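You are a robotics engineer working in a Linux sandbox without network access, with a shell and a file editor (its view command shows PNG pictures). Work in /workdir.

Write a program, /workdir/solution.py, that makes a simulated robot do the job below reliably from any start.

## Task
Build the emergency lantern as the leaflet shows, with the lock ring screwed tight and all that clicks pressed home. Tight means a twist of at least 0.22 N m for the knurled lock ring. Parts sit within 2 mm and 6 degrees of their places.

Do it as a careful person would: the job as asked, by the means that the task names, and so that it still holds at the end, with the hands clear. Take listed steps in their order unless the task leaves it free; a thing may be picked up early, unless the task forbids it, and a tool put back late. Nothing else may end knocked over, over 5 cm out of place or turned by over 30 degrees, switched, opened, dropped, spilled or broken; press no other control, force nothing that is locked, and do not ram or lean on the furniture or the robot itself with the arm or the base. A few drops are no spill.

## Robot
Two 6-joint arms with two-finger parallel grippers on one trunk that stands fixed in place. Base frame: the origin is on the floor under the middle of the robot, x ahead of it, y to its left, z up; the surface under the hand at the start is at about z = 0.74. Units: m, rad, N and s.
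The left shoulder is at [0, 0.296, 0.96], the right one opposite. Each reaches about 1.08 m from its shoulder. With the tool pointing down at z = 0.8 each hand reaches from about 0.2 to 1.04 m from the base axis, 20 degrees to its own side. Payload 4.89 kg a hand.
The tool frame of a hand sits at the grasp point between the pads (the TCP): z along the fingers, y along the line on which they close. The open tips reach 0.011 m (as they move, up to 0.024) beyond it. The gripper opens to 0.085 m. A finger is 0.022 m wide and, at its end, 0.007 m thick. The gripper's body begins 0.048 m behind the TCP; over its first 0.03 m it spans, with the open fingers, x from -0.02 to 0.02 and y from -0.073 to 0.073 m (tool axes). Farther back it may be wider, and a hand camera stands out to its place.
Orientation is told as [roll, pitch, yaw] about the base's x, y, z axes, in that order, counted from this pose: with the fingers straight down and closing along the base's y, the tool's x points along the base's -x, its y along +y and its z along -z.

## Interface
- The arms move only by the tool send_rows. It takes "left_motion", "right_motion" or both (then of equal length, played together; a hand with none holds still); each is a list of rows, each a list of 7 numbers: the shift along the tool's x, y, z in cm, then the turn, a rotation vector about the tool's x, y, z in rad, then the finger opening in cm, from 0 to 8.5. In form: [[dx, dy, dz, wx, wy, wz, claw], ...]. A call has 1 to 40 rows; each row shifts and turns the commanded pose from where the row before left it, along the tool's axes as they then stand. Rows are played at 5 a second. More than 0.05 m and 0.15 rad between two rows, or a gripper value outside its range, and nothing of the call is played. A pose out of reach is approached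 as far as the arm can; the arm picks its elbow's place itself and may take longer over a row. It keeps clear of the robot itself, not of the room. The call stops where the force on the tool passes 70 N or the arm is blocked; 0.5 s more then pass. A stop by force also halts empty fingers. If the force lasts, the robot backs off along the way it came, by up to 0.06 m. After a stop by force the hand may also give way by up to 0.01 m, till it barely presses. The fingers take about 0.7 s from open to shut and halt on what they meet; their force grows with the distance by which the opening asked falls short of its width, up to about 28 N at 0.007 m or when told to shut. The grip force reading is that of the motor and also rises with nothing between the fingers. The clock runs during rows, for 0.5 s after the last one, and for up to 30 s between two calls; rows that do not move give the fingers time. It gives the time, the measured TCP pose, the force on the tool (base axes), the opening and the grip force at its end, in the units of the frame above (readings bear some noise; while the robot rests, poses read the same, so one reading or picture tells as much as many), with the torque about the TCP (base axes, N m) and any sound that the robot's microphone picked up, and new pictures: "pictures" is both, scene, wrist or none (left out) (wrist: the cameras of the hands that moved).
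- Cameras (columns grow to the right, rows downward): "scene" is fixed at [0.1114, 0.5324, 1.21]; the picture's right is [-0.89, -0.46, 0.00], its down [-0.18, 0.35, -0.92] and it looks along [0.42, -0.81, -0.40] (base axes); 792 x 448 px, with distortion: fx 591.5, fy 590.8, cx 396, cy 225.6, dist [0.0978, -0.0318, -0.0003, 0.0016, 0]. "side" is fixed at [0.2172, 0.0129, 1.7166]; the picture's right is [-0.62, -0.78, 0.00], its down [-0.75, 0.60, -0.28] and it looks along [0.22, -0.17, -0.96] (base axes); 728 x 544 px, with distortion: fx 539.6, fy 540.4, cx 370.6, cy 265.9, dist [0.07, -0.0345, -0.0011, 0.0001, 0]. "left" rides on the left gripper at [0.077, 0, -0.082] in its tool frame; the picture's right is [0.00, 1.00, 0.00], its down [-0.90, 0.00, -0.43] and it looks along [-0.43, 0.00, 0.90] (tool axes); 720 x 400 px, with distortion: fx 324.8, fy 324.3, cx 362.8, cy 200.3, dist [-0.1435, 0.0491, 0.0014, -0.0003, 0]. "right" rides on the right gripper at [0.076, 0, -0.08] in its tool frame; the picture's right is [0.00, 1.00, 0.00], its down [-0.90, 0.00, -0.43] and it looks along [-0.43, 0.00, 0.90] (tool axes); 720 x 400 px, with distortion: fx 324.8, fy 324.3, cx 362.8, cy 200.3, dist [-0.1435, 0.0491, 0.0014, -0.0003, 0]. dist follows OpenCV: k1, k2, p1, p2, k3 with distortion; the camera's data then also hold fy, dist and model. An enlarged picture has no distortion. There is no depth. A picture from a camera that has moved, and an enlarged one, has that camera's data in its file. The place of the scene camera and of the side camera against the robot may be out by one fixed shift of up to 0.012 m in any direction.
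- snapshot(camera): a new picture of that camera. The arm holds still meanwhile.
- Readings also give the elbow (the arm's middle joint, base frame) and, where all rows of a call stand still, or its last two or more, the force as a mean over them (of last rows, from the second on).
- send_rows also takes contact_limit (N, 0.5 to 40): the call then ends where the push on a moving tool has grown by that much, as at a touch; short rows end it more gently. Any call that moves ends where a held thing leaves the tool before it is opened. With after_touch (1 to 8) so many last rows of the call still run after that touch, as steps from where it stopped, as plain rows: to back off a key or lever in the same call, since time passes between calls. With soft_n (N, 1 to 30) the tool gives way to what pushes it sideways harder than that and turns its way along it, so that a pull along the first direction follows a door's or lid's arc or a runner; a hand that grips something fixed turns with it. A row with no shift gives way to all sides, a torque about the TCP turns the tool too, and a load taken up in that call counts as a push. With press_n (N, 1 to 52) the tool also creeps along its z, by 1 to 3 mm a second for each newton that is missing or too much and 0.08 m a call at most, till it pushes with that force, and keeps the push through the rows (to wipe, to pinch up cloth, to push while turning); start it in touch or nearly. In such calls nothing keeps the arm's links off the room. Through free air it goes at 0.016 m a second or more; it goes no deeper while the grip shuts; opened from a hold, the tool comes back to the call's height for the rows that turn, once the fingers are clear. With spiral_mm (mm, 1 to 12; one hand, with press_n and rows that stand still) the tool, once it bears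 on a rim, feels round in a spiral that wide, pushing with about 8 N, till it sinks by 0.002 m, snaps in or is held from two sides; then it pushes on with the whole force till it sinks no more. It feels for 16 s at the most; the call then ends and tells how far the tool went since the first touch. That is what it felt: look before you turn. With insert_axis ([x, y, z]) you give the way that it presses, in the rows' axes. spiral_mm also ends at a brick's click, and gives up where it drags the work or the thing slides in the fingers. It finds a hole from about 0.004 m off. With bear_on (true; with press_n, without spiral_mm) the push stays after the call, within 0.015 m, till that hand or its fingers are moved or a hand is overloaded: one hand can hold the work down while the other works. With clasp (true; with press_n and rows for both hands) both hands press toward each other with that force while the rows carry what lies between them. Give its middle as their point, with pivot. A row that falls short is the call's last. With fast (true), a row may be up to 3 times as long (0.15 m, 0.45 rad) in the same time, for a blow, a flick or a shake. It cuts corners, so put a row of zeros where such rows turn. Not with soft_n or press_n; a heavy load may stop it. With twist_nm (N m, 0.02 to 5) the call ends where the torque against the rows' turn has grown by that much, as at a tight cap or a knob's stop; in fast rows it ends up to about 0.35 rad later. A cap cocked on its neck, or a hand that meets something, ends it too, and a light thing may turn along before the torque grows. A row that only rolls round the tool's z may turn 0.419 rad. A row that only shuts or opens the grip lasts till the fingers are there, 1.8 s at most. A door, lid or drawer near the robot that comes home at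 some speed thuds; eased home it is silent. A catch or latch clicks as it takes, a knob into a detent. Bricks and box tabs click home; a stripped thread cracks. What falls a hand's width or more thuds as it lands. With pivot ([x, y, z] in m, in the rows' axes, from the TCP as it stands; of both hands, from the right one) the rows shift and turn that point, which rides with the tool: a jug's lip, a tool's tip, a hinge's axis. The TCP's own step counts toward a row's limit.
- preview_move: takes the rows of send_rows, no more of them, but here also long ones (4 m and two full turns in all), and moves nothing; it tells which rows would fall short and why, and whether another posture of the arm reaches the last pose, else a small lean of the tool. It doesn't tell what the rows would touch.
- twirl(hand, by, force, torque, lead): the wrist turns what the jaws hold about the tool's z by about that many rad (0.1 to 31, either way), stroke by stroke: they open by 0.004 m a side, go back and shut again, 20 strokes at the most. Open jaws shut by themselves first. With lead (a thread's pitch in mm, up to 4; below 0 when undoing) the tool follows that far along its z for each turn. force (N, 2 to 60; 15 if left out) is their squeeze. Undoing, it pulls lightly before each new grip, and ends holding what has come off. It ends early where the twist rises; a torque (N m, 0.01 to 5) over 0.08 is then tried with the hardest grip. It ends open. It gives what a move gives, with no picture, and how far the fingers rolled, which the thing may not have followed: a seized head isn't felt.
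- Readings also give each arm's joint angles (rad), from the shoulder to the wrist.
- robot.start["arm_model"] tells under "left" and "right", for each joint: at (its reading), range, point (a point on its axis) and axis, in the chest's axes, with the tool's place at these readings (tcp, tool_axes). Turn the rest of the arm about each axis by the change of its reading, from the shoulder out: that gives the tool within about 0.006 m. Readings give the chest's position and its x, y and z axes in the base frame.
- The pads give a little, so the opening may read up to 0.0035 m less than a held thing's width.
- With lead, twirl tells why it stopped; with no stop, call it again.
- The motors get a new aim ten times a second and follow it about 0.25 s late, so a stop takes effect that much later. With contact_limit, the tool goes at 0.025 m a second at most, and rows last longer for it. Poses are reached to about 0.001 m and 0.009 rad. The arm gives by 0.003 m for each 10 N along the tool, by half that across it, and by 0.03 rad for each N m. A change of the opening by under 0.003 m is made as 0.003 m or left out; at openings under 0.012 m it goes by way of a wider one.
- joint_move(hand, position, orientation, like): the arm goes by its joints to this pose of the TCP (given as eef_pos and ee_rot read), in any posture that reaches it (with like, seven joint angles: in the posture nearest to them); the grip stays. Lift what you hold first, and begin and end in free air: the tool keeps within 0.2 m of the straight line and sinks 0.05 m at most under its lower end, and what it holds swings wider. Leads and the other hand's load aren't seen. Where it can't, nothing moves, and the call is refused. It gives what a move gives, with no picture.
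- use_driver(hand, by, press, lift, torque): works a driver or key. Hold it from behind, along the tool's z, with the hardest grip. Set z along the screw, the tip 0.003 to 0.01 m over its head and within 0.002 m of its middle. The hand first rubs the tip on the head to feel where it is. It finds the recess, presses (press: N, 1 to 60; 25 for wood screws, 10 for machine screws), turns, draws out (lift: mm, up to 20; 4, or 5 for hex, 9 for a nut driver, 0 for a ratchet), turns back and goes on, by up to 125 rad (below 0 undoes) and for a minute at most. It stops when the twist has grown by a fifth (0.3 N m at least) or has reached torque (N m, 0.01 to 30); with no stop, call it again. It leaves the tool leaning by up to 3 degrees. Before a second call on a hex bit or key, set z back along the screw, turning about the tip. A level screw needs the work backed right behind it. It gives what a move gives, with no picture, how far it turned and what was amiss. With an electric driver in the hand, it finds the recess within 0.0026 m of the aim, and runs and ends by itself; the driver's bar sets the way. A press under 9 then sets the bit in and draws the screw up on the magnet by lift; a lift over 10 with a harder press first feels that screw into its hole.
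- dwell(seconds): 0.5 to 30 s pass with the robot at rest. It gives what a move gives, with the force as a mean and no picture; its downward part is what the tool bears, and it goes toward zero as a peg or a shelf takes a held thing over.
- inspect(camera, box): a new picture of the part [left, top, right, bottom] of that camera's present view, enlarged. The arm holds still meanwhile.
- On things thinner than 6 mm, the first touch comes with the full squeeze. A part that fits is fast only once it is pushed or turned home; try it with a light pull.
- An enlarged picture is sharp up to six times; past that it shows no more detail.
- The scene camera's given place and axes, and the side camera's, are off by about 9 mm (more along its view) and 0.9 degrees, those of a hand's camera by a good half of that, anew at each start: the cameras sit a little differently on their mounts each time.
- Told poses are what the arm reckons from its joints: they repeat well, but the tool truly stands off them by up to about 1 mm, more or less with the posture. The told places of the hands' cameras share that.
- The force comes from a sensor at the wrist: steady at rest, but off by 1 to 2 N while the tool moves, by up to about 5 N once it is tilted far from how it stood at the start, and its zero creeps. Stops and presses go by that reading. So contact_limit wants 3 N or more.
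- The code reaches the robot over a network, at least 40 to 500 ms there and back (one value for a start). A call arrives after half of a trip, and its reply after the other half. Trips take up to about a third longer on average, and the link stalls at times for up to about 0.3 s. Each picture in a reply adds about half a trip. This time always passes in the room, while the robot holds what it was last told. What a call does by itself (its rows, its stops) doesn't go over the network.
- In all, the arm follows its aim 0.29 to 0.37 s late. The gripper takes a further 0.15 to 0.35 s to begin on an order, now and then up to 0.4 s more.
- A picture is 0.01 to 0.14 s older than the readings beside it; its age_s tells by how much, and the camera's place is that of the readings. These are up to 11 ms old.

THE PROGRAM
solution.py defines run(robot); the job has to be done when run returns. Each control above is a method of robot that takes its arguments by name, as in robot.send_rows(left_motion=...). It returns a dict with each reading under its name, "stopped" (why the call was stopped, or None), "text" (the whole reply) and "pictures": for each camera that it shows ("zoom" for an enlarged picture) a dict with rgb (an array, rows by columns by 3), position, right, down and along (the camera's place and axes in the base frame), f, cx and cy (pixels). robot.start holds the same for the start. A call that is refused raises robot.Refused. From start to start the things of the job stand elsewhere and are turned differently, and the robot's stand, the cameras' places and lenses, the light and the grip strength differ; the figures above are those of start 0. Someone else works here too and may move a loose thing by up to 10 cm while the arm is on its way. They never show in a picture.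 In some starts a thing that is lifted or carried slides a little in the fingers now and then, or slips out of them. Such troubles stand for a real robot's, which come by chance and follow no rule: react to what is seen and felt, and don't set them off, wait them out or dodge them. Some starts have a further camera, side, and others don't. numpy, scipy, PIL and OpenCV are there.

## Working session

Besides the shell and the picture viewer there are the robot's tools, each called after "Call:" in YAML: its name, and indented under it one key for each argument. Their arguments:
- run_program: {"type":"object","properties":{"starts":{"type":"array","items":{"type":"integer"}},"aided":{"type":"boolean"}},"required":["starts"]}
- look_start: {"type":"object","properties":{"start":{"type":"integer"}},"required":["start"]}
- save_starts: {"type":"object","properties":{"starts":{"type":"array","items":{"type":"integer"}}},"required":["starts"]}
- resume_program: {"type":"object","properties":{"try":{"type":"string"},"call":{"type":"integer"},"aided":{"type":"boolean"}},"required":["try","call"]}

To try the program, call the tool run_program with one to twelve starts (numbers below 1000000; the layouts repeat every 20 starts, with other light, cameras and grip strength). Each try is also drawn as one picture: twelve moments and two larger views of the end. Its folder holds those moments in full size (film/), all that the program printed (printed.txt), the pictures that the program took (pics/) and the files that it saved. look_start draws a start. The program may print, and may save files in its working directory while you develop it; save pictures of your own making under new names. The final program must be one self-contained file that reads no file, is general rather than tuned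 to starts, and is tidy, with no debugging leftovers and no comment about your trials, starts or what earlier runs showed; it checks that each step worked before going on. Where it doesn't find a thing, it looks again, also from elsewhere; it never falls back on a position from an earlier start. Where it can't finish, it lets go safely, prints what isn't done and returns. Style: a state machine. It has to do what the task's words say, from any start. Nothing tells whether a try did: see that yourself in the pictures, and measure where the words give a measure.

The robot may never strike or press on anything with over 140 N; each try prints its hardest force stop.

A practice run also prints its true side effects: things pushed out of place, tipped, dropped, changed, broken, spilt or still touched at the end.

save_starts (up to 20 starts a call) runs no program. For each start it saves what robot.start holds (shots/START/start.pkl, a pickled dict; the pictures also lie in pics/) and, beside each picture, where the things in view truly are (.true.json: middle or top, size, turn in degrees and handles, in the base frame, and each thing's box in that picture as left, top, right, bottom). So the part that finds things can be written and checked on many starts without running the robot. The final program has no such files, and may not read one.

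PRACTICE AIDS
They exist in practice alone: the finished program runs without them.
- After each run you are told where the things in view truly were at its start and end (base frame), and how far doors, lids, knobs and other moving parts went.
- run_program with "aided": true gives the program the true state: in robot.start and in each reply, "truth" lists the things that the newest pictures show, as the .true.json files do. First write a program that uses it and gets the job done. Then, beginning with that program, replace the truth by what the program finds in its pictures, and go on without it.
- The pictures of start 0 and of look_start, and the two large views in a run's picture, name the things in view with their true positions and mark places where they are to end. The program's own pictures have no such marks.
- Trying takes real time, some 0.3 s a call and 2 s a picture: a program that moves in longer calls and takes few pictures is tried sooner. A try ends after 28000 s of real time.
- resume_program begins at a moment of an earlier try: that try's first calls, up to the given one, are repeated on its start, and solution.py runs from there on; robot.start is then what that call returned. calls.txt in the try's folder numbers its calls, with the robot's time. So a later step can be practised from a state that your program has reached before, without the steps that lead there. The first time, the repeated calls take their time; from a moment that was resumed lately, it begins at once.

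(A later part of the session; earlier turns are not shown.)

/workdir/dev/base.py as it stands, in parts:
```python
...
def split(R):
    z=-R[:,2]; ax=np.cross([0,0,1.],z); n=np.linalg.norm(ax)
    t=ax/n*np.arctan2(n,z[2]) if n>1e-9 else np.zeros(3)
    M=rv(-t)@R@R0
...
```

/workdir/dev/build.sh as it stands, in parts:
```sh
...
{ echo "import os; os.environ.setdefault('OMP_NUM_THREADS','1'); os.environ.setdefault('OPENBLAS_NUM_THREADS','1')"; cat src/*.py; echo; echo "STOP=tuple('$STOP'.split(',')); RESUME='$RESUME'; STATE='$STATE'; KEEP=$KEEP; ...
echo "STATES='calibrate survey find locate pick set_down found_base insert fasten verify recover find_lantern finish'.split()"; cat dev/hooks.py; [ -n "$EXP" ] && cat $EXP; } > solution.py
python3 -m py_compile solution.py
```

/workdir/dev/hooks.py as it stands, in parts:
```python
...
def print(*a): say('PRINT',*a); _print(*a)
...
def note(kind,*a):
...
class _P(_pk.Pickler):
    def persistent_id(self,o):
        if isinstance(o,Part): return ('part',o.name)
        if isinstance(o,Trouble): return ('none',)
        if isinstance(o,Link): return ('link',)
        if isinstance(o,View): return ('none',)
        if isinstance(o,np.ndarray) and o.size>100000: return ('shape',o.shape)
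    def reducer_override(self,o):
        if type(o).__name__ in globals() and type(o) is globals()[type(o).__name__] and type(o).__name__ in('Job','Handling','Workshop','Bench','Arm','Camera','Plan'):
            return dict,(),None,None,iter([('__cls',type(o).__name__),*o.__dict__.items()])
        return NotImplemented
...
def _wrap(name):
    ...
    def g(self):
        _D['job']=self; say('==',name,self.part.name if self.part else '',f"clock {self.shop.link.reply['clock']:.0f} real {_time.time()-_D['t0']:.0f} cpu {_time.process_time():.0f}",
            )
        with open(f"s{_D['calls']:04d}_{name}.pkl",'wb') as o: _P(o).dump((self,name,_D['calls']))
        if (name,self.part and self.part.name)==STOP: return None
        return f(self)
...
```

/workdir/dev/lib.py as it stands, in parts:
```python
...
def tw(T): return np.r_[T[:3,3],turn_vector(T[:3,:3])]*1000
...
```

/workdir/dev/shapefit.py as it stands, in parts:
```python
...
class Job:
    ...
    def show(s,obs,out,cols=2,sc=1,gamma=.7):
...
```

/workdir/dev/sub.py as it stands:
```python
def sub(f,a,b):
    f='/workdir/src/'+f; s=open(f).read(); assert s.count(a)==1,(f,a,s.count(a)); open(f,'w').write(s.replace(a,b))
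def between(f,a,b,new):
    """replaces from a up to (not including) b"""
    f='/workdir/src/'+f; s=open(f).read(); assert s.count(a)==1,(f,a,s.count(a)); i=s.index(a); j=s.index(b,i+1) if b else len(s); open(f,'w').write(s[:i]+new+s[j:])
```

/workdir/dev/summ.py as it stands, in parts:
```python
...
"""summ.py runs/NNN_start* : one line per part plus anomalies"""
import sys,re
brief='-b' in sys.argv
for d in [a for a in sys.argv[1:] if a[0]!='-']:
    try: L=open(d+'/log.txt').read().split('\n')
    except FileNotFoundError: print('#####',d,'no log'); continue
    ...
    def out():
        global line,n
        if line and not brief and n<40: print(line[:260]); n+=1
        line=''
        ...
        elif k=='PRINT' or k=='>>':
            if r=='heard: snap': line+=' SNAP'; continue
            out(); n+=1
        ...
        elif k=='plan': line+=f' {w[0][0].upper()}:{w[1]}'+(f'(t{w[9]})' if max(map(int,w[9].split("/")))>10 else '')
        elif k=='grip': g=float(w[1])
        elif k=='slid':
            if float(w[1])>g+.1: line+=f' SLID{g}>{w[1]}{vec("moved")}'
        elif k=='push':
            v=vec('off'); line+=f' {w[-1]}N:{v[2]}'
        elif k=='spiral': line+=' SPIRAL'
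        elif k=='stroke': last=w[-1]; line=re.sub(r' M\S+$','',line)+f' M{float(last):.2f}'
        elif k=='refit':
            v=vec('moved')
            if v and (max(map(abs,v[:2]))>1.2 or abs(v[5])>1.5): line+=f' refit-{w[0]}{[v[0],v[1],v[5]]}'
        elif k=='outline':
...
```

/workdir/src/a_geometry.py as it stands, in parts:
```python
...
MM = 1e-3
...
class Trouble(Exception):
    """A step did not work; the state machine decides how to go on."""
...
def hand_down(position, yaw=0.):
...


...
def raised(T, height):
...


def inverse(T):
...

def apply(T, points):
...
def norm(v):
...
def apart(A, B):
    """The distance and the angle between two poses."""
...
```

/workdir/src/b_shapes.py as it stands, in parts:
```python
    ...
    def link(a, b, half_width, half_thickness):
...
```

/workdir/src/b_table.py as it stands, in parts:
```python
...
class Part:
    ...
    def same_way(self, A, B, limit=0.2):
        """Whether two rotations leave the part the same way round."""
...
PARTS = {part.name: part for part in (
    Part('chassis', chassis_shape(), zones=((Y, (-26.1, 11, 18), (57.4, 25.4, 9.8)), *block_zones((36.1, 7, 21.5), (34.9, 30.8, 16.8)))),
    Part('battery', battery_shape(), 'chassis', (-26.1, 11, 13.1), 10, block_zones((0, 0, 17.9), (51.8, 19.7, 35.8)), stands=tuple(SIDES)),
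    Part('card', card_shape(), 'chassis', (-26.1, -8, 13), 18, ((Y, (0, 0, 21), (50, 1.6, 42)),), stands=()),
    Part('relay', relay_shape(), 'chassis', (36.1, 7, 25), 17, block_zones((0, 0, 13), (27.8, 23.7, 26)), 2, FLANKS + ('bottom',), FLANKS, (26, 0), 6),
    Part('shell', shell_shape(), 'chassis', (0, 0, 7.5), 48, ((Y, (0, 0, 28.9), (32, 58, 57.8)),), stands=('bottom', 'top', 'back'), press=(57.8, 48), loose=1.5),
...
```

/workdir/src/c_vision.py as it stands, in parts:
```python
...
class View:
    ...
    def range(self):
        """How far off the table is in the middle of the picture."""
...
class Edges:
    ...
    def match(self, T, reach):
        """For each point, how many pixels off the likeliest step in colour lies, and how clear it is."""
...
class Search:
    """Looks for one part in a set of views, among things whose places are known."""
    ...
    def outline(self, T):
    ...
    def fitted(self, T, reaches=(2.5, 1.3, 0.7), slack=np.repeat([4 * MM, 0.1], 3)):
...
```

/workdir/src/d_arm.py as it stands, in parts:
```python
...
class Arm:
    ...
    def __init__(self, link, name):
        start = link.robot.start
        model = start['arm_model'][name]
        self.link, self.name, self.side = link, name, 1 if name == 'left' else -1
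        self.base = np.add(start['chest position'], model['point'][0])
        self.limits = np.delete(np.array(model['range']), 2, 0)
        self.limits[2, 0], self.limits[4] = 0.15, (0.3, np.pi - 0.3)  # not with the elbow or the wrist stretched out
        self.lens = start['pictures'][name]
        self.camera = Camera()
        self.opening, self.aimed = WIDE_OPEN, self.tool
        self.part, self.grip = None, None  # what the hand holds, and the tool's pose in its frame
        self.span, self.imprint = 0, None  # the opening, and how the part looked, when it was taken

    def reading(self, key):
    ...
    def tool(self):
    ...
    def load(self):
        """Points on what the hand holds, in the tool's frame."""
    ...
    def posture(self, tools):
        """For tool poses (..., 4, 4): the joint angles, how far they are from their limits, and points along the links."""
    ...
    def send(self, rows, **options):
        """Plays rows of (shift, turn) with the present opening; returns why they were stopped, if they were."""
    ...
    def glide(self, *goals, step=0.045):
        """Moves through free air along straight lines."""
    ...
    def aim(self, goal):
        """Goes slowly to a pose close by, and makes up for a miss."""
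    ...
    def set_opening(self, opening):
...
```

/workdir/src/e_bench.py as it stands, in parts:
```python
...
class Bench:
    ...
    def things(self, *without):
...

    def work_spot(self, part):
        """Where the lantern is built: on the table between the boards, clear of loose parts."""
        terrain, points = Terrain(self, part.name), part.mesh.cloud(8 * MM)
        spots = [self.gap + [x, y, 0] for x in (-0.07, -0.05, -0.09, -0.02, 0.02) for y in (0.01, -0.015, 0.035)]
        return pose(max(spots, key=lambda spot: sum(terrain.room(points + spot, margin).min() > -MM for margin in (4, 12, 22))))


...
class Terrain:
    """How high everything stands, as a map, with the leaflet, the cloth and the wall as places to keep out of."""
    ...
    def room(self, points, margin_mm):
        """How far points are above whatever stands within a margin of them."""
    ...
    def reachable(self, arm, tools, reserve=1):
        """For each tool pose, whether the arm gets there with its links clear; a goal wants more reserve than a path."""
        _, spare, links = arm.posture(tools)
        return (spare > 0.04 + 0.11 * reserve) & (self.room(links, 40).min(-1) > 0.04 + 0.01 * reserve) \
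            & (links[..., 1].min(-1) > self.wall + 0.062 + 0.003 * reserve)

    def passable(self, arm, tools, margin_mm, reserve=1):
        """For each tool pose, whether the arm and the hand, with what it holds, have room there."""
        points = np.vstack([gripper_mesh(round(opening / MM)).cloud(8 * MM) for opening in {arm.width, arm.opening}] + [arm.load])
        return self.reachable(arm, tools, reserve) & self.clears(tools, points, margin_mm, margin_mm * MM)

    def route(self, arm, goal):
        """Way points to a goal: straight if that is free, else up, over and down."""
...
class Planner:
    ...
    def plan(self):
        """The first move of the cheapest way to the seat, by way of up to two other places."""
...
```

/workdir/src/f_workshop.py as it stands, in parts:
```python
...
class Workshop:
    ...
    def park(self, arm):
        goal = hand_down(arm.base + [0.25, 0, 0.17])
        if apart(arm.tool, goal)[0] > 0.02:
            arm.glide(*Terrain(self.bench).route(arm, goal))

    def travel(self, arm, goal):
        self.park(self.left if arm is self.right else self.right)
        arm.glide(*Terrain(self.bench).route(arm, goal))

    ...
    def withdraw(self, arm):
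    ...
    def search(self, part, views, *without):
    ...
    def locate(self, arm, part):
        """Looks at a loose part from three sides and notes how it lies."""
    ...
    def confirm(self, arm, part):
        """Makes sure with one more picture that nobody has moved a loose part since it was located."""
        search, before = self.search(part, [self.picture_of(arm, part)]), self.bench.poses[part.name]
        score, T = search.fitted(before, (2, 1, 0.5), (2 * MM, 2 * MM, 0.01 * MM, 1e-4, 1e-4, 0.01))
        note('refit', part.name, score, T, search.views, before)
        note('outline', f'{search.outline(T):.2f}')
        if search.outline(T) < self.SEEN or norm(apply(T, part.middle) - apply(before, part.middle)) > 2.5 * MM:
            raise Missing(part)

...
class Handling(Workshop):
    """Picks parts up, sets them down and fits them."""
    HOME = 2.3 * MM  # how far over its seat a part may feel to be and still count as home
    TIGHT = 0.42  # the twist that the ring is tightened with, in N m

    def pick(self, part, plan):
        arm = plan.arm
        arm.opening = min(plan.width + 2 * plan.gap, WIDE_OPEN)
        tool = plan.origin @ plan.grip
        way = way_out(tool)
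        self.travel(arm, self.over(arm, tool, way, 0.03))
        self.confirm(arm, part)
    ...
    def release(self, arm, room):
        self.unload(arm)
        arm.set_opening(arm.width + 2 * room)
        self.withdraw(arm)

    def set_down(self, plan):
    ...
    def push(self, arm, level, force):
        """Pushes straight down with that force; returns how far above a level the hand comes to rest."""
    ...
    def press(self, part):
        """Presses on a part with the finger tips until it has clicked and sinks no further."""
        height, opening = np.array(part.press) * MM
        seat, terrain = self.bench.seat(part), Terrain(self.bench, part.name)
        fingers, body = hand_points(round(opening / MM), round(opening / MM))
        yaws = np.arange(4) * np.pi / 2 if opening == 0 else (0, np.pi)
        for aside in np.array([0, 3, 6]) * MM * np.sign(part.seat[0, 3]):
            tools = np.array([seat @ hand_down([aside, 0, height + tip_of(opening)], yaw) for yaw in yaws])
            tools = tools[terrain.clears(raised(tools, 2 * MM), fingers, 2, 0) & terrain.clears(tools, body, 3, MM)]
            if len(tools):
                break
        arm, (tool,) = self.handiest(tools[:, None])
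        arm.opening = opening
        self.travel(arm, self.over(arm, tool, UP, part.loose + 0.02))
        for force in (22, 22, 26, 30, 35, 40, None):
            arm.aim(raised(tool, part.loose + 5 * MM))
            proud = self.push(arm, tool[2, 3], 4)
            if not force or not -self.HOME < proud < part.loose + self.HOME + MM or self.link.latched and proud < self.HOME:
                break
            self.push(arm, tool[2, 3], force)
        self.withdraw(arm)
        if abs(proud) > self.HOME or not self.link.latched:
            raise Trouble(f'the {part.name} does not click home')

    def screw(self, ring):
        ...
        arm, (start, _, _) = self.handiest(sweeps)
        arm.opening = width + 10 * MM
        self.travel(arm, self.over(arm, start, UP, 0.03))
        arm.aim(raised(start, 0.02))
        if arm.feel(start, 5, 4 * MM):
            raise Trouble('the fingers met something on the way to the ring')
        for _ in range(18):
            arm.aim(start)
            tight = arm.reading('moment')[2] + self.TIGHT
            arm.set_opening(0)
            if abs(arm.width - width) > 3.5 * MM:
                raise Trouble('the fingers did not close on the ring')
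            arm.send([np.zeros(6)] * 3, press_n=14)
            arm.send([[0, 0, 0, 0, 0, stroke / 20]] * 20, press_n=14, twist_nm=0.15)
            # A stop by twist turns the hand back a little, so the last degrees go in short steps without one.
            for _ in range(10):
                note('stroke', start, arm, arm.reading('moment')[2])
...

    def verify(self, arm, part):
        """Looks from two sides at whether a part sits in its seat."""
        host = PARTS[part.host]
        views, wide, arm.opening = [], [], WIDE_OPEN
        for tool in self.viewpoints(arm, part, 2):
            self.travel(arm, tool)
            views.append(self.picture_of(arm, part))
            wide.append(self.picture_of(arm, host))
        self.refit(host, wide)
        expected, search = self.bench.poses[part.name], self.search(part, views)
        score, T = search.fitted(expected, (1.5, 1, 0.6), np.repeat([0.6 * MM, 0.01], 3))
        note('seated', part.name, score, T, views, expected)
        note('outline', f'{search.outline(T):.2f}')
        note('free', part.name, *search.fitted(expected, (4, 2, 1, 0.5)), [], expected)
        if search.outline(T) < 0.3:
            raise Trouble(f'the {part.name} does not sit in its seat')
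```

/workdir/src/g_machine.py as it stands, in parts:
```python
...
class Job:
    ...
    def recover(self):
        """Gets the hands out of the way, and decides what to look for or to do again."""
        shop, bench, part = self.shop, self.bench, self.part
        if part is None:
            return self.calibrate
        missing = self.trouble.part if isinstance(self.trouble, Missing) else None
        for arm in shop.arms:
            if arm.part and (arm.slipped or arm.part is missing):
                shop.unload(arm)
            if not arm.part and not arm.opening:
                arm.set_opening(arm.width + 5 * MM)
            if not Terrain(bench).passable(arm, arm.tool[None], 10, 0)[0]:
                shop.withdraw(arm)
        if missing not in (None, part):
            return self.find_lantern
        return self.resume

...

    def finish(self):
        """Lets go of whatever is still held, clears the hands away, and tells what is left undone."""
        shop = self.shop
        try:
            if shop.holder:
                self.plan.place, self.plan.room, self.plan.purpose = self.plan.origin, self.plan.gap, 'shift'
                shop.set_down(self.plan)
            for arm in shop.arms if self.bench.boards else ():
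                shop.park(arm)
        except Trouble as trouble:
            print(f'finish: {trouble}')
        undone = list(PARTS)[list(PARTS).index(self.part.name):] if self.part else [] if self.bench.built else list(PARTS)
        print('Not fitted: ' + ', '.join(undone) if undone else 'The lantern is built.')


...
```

```bash
cd /workdir; python3 - <<'E'
exec(open('/workdir/dev/sub.py').read())
sub('d_arm.py',"        self.limits = np.delete","        self.rest = hand_down(self.base + [0.25, 0, 0.17])  # where the hand waits while the other one works\n        self.limits = np.delete")
between('f_workshop.py',"        goal = hand_down(arm.base + [0.25","    def travel","""        if apart(arm.tool, arm.rest)[0] > 0.02:
            arm.glide(*Terrain(self.bench).route(arm, arm.rest))

""")
between('e_bench.py',"        _, spare, links = arm.posture(tools)\n        return (spare","    def passable","""        _, spare, links = arm.posture(tools)
        from_other_hand = norm(np.minimum(links - arm.rest[:3, 3] * [1, -1, 1], [np.inf, np.inf, 0])).min(-1)
        return (spare > 0.04 + 0.11 * reserve) & (self.room(links, 40).min(-1) > 0.04 + 0.01 * reserve) \\
            & (links[..., 1].min(-1) > self.wall + 0.062 + 0.003 * reserve) & (from_other_hand > 0.14 + 0.03 * reserve)

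""")
between('f_workshop.py',"        for force in (22, 22, 26","        self.withdraw(arm)\n        if abs(proud)",'''        for attempt, force in enumerate((22, 22, 26, 28, 34, 36, None)):
            arm.aim(raised(tool, part.loose + 5 * MM))
            proud = self.push(arm, tool[2, 3], 4)
            if not force or not -self.HOME < proud < part.loose + self.HOME + MM or self.link.latched and proud < self.HOME:
                break
            if attempt % 2 and not opening:
                # Giving way sideways lets a part that is wedged on the lead-in of its socket slip to the middle.
                arm.send([np.zeros(6)] * 10, press_n=force, soft_n=1.5)
                note('soft', tool, arm, force)
                arm.glide(raised(arm.tool, 2 * MM), step=0.004)
            else:
                self.push(arm, tool[2, 3], force)
''')
between('f_workshop.py',"            tight = arm.reading('moment')[2] + self.TIGHT","    def verify",'''            zero = arm.reading('moment')[2]
            arm.set_opening(0)
            if abs(arm.width - width) > 3.5 * MM:
                raise Trouble('the fingers did not close on the ring')
            arm.send([np.zeros(6)] * 3, press_n=12)
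            arm.send([[0, 0, 0, 0, 0, stroke / 20]] * 20, press_n=12, twist_nm=0.15)
            # A stop by twist turns the hand back a little, so the last degrees go in short steps without one.
            most = 0
            for _ in range(10):
                note('stroke', start, arm, round(arm.reading('moment')[2] - zero, 2))
                now = arm.reading('moment')[2] - zero
                slipping, most = now < most > self.TIGHT, max(most, now)
                if slipping or now > 1.25 * self.TIGHT or apart(arm.tool, start)[1] > stroke - 0.05:
                    break
                arm.send([[0, 0, 0, 0, 0, 0.02]] * 2 + [np.zeros(6)] * 2, press_n=11)
            arm.set_opening(width + 10 * MM)
            if most > self.TIGHT:
                return self.withdraw(arm)
        raise Trouble('the ring does not get tight')

''')
sub('f_workshop.py',"    TIGHT = 0.42  # the twist that the ring is tightened with, in N m","    TIGHT = 0.3  # the least twist that the ring has to stand, in N m: what is asked, and the thread's friction")
between('f_workshop.py',"        score, T = search.fitted(expected, (1.5, 1, 0.6)","",'''        score, T = search.fitted(expected, (1.5, 1, 0.6), np.repeat([0.6 * MM, 0.01], 3))
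        note('seated', part.name, score, T, views, expected)
        note('outline', f'{search.outline(T):.2f}')
        score, T = max((score + 0.15, T), *(search.fitted(raised(expected, rise), (4, 2, 1, 0.5)) for rise in (0, 5 * MM)), key=first)
        note('free', part.name, score, T, [], expected)
        if search.outline(T) < self.SEEN or not self.bench.seated(part, T):
            raise Trouble(f'the {part.name} does not sit in its seat')
''')
sub('e_bench.py',"    def work_spot(self",'''    def seated(self, part, T):
        seat = self.seat(part)
        return norm(apply(T, part.middle) - apply(seat, part.middle)) < 2.5 * MM and part.same_way(T, seat, 0.1)

    def work_spot(self''')
sub('f_workshop.py',"if search.outline(T) < self.SEEN or norm(apply(T, part.middle) - apply(before","if search.outline(T) < 0.5 or norm(apply(T, part.middle) - apply(before")
between('g_machine.py',"        if missing not in (None, part):","    def finish",'''        return self.find_lantern if missing not in (None, part) or part.name in bench.built else self.resume

    def find_lantern(self):
        self.shop.find_lantern()
        return self.resume

    def resume(self):
        if self.shop.holder:
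            return self.deliver
        if self.part.name not in self.bench.built:
            return self.find
        return self.fasten if self.visits['fasten', self.part] < 2 else self.examine

    def examine(self):
        """A part that has failed its checks twice is taken out again, unless a closer look shows it in its seat."""
        part = self.part
        self.bench.built.remove(part.name)
        self.shop.locate(self.plan.arm, part)
        if not self.bench.seated(part, self.bench.poses[part.name]):
            return self.pick
        print(f'The {part.name} looks seated, but has not passed its checks.')
        self.bench.built.append(part.name)
        return self.choose

''')
s=open('/workdir/dev/hooks.py').read()
s=s.replace("cpu {_time.process_time():.0f}\"","cpu {_time.process_time():.0f} rss {__import__('resource').getrusage(0).ru_maxrss//1024}\"")
s=s.replace("isinstance(o,Trouble)","isinstance(o,Trouble)").replace("'Camera','Plan')","'Camera','Plan','Imprint')")
open('/workdir/dev/hooks.py','w').write(s)
s=open('/workdir/dev/summ.py').read()
s=s.replace("""        elif k=='grip': g=float(w[1])
        elif k=='slid':
            if float(w[1])>g+.1: line+=f' SLID{g}>{w[1]}{vec("moved")}'
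""","""        elif k=='grip':
            v=vec('moved')
            if max(map(abs,v[:3]))>.7: line+=f' G{w[1]}{v[:3]}'
        elif k=='held':
            t=vec('terr'); ti=re.search(r'tilt (\\d+)/(\\d+)',r)
            if t and (max(map(abs,np.subtract(t,[0,0,3 if cur=='deck' else .5])))>2 or abs(int(ti[1])-int(ti[2]))>2): line+=f' HERR{t}{ti[1]}/{ti[2]}'
        elif k=='imprint':
            if float(w[1])>max(.3,float(w[0])+.1) and float(w[2][:-2])>=3: line+=f' SLID({r})'
        elif k=='soft': line+=f' soft{w[-1]}:{vec("off")[2]}'
""").replace("import sys,re","import sys,re,numpy as np").replace("line[:260]","line[:400]").replace("if r=='heard: snap':","if 'torque grew' in r or 'sank and' in r: continue\n            if r=='heard: snap, pop': line+=' SNAP-POP'; continue\n            if r=='heard: snap':")
open('/workdir/dev/summ.py','w').write(s)
E
sed -i 's/recover find_lantern finish/recover find_lantern examine finish/' dev/build.sh
cat > /tmp/t25.py <<'E'
import sys; A=sys.argv[1:]; sys.argv=sys.argv[:1]
__name__='x'
exec(open('/workdir/dev/show.py').read())
import glob,re
# confirm-outline statistics and verify decisions on logged views
for d0 in A:
    print('\n##',d0); L=open(d0+'/log.txt').read().split('\n'); st=None; o=[]
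    for l in L:
        m=re.match(r'\[(\d+)\] == (\w+) (\w+)',l)
        if m: st,pt=m[2],m[3]
        m=re.match(r'\[(\d+)\] outline (\S+)',l)
        if m and st=='pick': o.append(m[2])
    print('confirm',sorted(o)[:4])
    for f in sorted(glob.glob(d0+'/v*_seated_*')):
        d,V,b=load(f); P=PARTS[d['name']]; S=Search(P,V,b.things(P.name)); E=d['before']
        sc,T=S.fitted(E,(1.5,1,.6),np.repeat([.6*MM,.01],3))
        s2,T2=max((sc+.15,T),*(S.fitted(raised(E,r),(4,2,1,.5)) for r in(0,5*MM)),key=first)
        print(P.name,f'{S.outline(T2):.2f}',('' if b.seated(P,T2) else f'NOT {sc:.2f} {s2:.2f} {tw(inverse(b.seat(P))@T2).round(0)}'),end='; ')
E
python3 /tmp/t25.py runs/023_start{0,2,5,7,9} runs/024_start0
```

```text
## runs/023_start0
confirm ['0.69', '0.76', '0.82', '0.85']
battery 0.85 ; card 0.85 ; relay 0.90 ; shell 0.84 ; rocker 0.92 ; jack 0.92 ; deck 0.72 ; diode 0.92 ; reflector 0.83 ; dome 0.71 ; ring 0.90 ; fuse 0.94 ; knob 0.93 ; handle 0.83 ; 
## runs/023_start2
confirm ['0.76', '0.77', '0.78', '0.78']
battery 0.85 ; card 0.82 ; relay 0.90 ; shell 0.82 ; rocker 0.90 ; jack 0.91 ; deck 0.71 ; diode 0.91 ; reflector 0.81 ; dome 0.87 ; ring 0.84 ; fuse 0.92 ; knob 0.91 ; handle 0.88 ; 
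## runs/023_start5
confirm ['0.75', '0.76', '0.79', '0.81']
battery 0.90 ; card 0.90 ; relay 0.91 ; shell 0.85 ; rocker 0.91 ; jack 0.89 ; deck 0.75 ; diode 0.94 ; reflector 0.86 ; dome 0.88 ; ring 0.88 ; fuse 0.91 ; knob 0.89 ; handle 0.87 ; 
## runs/023_start7
confirm ['0.75', '0.76', '0.79', '0.83']
battery 0.90 ; card 0.86 ; relay 0.95 ; shell 0.87 ; rocker 0.89 ; jack 0.87 ; deck 0.70 ; diode 0.90 ; reflector 0.80 ; dome 0.83 ; ring 0.86 ; fuse 0.91 ; knob 0.91 ; handle 0.86 ; 
## runs/023_start9
confirm ['0.80', '0.80', '0.81', '0.82']
battery 0.91 ; card 0.91 ; relay 0.92 ; shell 0.88 ; rocker 0.92 ; jack 0.90 ; deck 0.70 ; diode 0.94 ; reflector 0.79 ; dome 0.87 ; ring 0.70 ; fuse 0.90 ; knob 0.93 ; handle 0.75 ; 
## runs/024_start0
confirm []
relay 0.90 NOT 0.20 0.58 [   -0.    -1.     6.    -8.     6. -3136.]; 
```

```bash
cd /workdir; ls; wc -l src/*.py; cat dev/build.sh; cat dev/hooks.py | head -150
```

```text
__pycache__
dev
pics
runs
shots
solution.py
src
start0
   223 src/a_geometry.py
   132 src/b_shapes.py
   172 src/b_table.py
   496 src/c_vision.py
   173 src/d_arm.py
   258 src/e_bench.py
   392 src/f_workshop.py
   149 src/g_machine.py
  1995 total
#!/bin/bash
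# build.sh final | build.sh [STOP=state,part] [RESUME=path] [EXP=file] [KEEP=0] [VERBOSE=1]
cd /workdir
if [ "$1" = final ]; then cat src/*.py | grep -v '^\s*note(' > solution.py; python3 -m py_compile solution.py; exit; fi
STOP=; STATE=; RESUME=; EXP=; KEEP=1; VERBOSE=0; CAP=2700
for a in "$@"; do eval "$a"; done
[ -n "$RESUME" ] && RESUME=$(realpath $RESUME)
{ echo "import os; os.environ.setdefault('OMP_NUM_THREADS','1'); os.environ.setdefault('OPENBLAS_NUM_THREADS','1')"; cat src/*.py; echo; echo "STOP=tuple('$STOP'.split(',')); RESUME='$RESUME'; STATE='$STATE'; KEEP=$KEEP; VERBOSE=$VERBOSE; CAP=$CAP"
echo "STATES='calibrate survey find locate pick set_down found_base insert fasten verify recover find_lantern examine finish'.split()"; cat dev/hooks.py; [ -n "$EXP" ] && cat $EXP; } > solution.py
python3 -m py_compile solution.py


# ======== dev hooks
import pickle as _pk, os as _os, time as _time, io as _io
np.set_printoptions(suppress=True,linewidth=200,precision=1)
_D=dict(calls=0,n=0,job=None,truth={},t0=_time.time())
_log=open('log.txt','a',buffering=1); _print=print
def say(*a): _print(f"[{_D['calls']}]",*a,file=_log)
def print(*a): say('PRINT',*a); _print(*a)
def _f(v,n=1): return '['+' '.join('0' if abs(x)<.5*10**-n else f'{x:.{n}f}' for x in v)+']'
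def _tw(T): return _f(np.r_[T[:3,3]*1000,np.degrees(turn_vector(T[:3,:3]))])
def _truth(name,T):
    t=[v for k,v in _D['truth'].items() if name in k.split()]
    if not t or T is None: return ''
    t=t[0]; return f"terr {_f((apply(T,PARTS[name].mesh.middle)-t['centre'])*1000,0)} tilt {np.degrees(np.arccos(min(1,T[2,2]))):.0f}/{t['tilt']} yaw {np.degrees(np.arctan2(T[1,0],T[0,0])):.0f}/{t['yaw']}"
def note(kind,*a):
    if kind=='plan':
        p=a[0]; tilt=lambda T:np.degrees(np.arccos(np.clip(-(T@p.grip)[2,2],-1,1)))
        say(f"plan {p.arm.name} {p.purpose} cost {p.cost:.1f} w {p.width*1000:.0f} gap {p.gap*1000:.0f}/{p.room*1000:.0f} tilt {tilt(p.origin):.0f}/{tilt(p.place):.0f} grip {(p.grip[:3,3]*1000).round(1)}")
    elif not a or isinstance(a[0],str) and len(a)<3: say(kind,*a)
    elif isinstance(a[0],str):
        name,score,T,views=a[:4]; s=''
        if len(a)>4 and T is not None:
            F=a[5] if len(a)>5 else pose(apply(a[4],PARTS[name].mesh.middle)); s=f'moved {_tw(inverse(F)@T@inverse(a[4])@F)}'
        say(kind,name,f'{score:.2f}',s,_truth(name,T))
        if views and T is not None and KEEP:
            things=_D['job'].bench.things(name)
            _pk.dump(dict(name=name,T=T,before=a[4] if len(a)>4 else None,poses=dict(_D['job'].bench.poses),boards=_D['job'].bench.boards,
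                views=[dict(jpg=cv2.imencode('.jpg',v.rgb,[1,97])[1],f=v.f,c=v.centre,tool=v.tool,width=v.width,mount=v.camera.mount,grey=v.camera.grey,held=[(_D['job'].part.name,h[1]) for h in v.hand[1:]]) for v in views]),open(f"v{_D['calls']:04d}_{kind}_{name}.pkl",'wb'))
    else:
        T,arm=a[:2]; r=arm.link.reply; d=arm.tool
        say(kind,'off',_f((d-T)[:3,3]*1000),_f(np.degrees(turn_vector(d[:3,:3]@T[:3,:3].T))),'F',_f(arm.reading('wrist_force'),0),f'w {arm.width*1000:.1f}',('TOUCH' if 'as was asked' in (r['stopped'] or '') else (r['stopped'] or '')[:120]),*a[2:])
_view=View.__init__
def _vi(self,rgb,f,centre,tool,width,camera,held=()): _view(self,rgb,f,centre,tool,width,camera,held); self.width=width
View.__init__=_vi
_call=Link.call
def _c(self,control,**k):
    if _D['calls']>1400 or _time.time()-_D['t0']>CAP: raise SystemExit('dev cap')
    _D['calls']+=1; r=_call(self,control,**k)
    for t in r.get('truth',[]) if control=='inspect' else []: _D['truth'][t['name']]=t
    for l in r['text'].split('\n'):
        if any(w in l.lower() for w in('sound','click','thud','heard','slid','fell','short','crack','leant','stopped')) and 'as was asked' not in l: say('   >>',l[:200])
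    if VERBOSE: open('replies.txt','a').write(f"#{_D['calls']} {control} { {a:b for a,b in k.items() if 'motion' not in a} }\n{r['text']}\n")
    return r
Link.call=_c
class _P(_pk.Pickler):
    def persistent_id(self,o):
        if isinstance(o,Part): return ('part',o.name)
        if isinstance(o,Trouble): return ('none',)
        if isinstance(o,Link): return ('link',)
        if isinstance(o,View): return ('none',)
        if isinstance(o,np.ndarray) and o.size>100000: return ('shape',o.shape)
    def reducer_override(self,o):
        if type(o).__name__ in globals() and type(o) is globals()[type(o).__name__] and type(o).__name__ in('Job','Handling','Workshop','Bench','Arm','Camera','Plan','Imprint'):
            return dict,(),None,None,iter([('__cls',type(o).__name__),*o.__dict__.items()])
        return NotImplemented
def _revive(o,memo):
    if id(o) in memo: return memo[id(o)]
    if type(o) is dict and '__cls' in o:
        n=memo[id(o)]=object.__new__(globals()[o['__cls']]); n.__dict__.update({k:_revive(v,memo) for k,v in o.items() if k!='__cls'}); return n
    if type(o) is Counter: return o
    if type(o) in(list,tuple): n=memo[id(o)]=type(o)(_revive(v,memo) for v in o); return n
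    return o
def _wrap(name):
    f=getattr(Job,name)
    def g(self):
        _D['job']=self; say('==',name,self.part.name if self.part else '',f"clock {self.shop.link.reply['clock']:.0f} real {_time.time()-_D['t0']:.0f} cpu {_time.process_time():.0f} rss {__import__('resource').getrusage(0).ru_maxrss//1024}",
            )
        with open(f"s{_D['calls']:04d}_{name}.pkl",'wb') as o: _P(o).dump((self,name,_D['calls']))
        if (name,self.part and self.part.name)==STOP: return None
        return f(self)
    g.__name__=name; setattr(Job,name,g)
for _n in STATES:
    if hasattr(Job,_n): _wrap(_n)
_run=run
def run(robot):
    _D['t0']=_time.time()
    for t in robot.start.get('truth',[]): _D['truth'][t['name']]=t
    if not RESUME: return _run(robot)
    link=Link(robot)
    class U(_pk.Unpickler):
        def persistent_load(self,p): return PARTS[p[1]] if p[0]=='part' else link if p[0]=='link' else None if p[0]=='none' else np.zeros(p[1],np.uint8)
    job,name,_D['calls']=U(open(RESUME,'rb')).load(); job=_revive(job,{}); _D['job']=job
    for a in job.shop.arms:
        if abs(a.limits[5,1])<3: a.limits=a.limits+[-.15,.15]; a.limits[2,0],a.limits[4]=.15,(.3,np.pi-.3)
    job.shop.link.latched=False
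    if not hasattr(job,'visits'):
        job.visits,job.trouble=Counter(),None
        for a in job.shop.arms: a.span=0
    if 'experiment' in globals(): return experiment(job)
    job.run(getattr(job,STATE or name))
```

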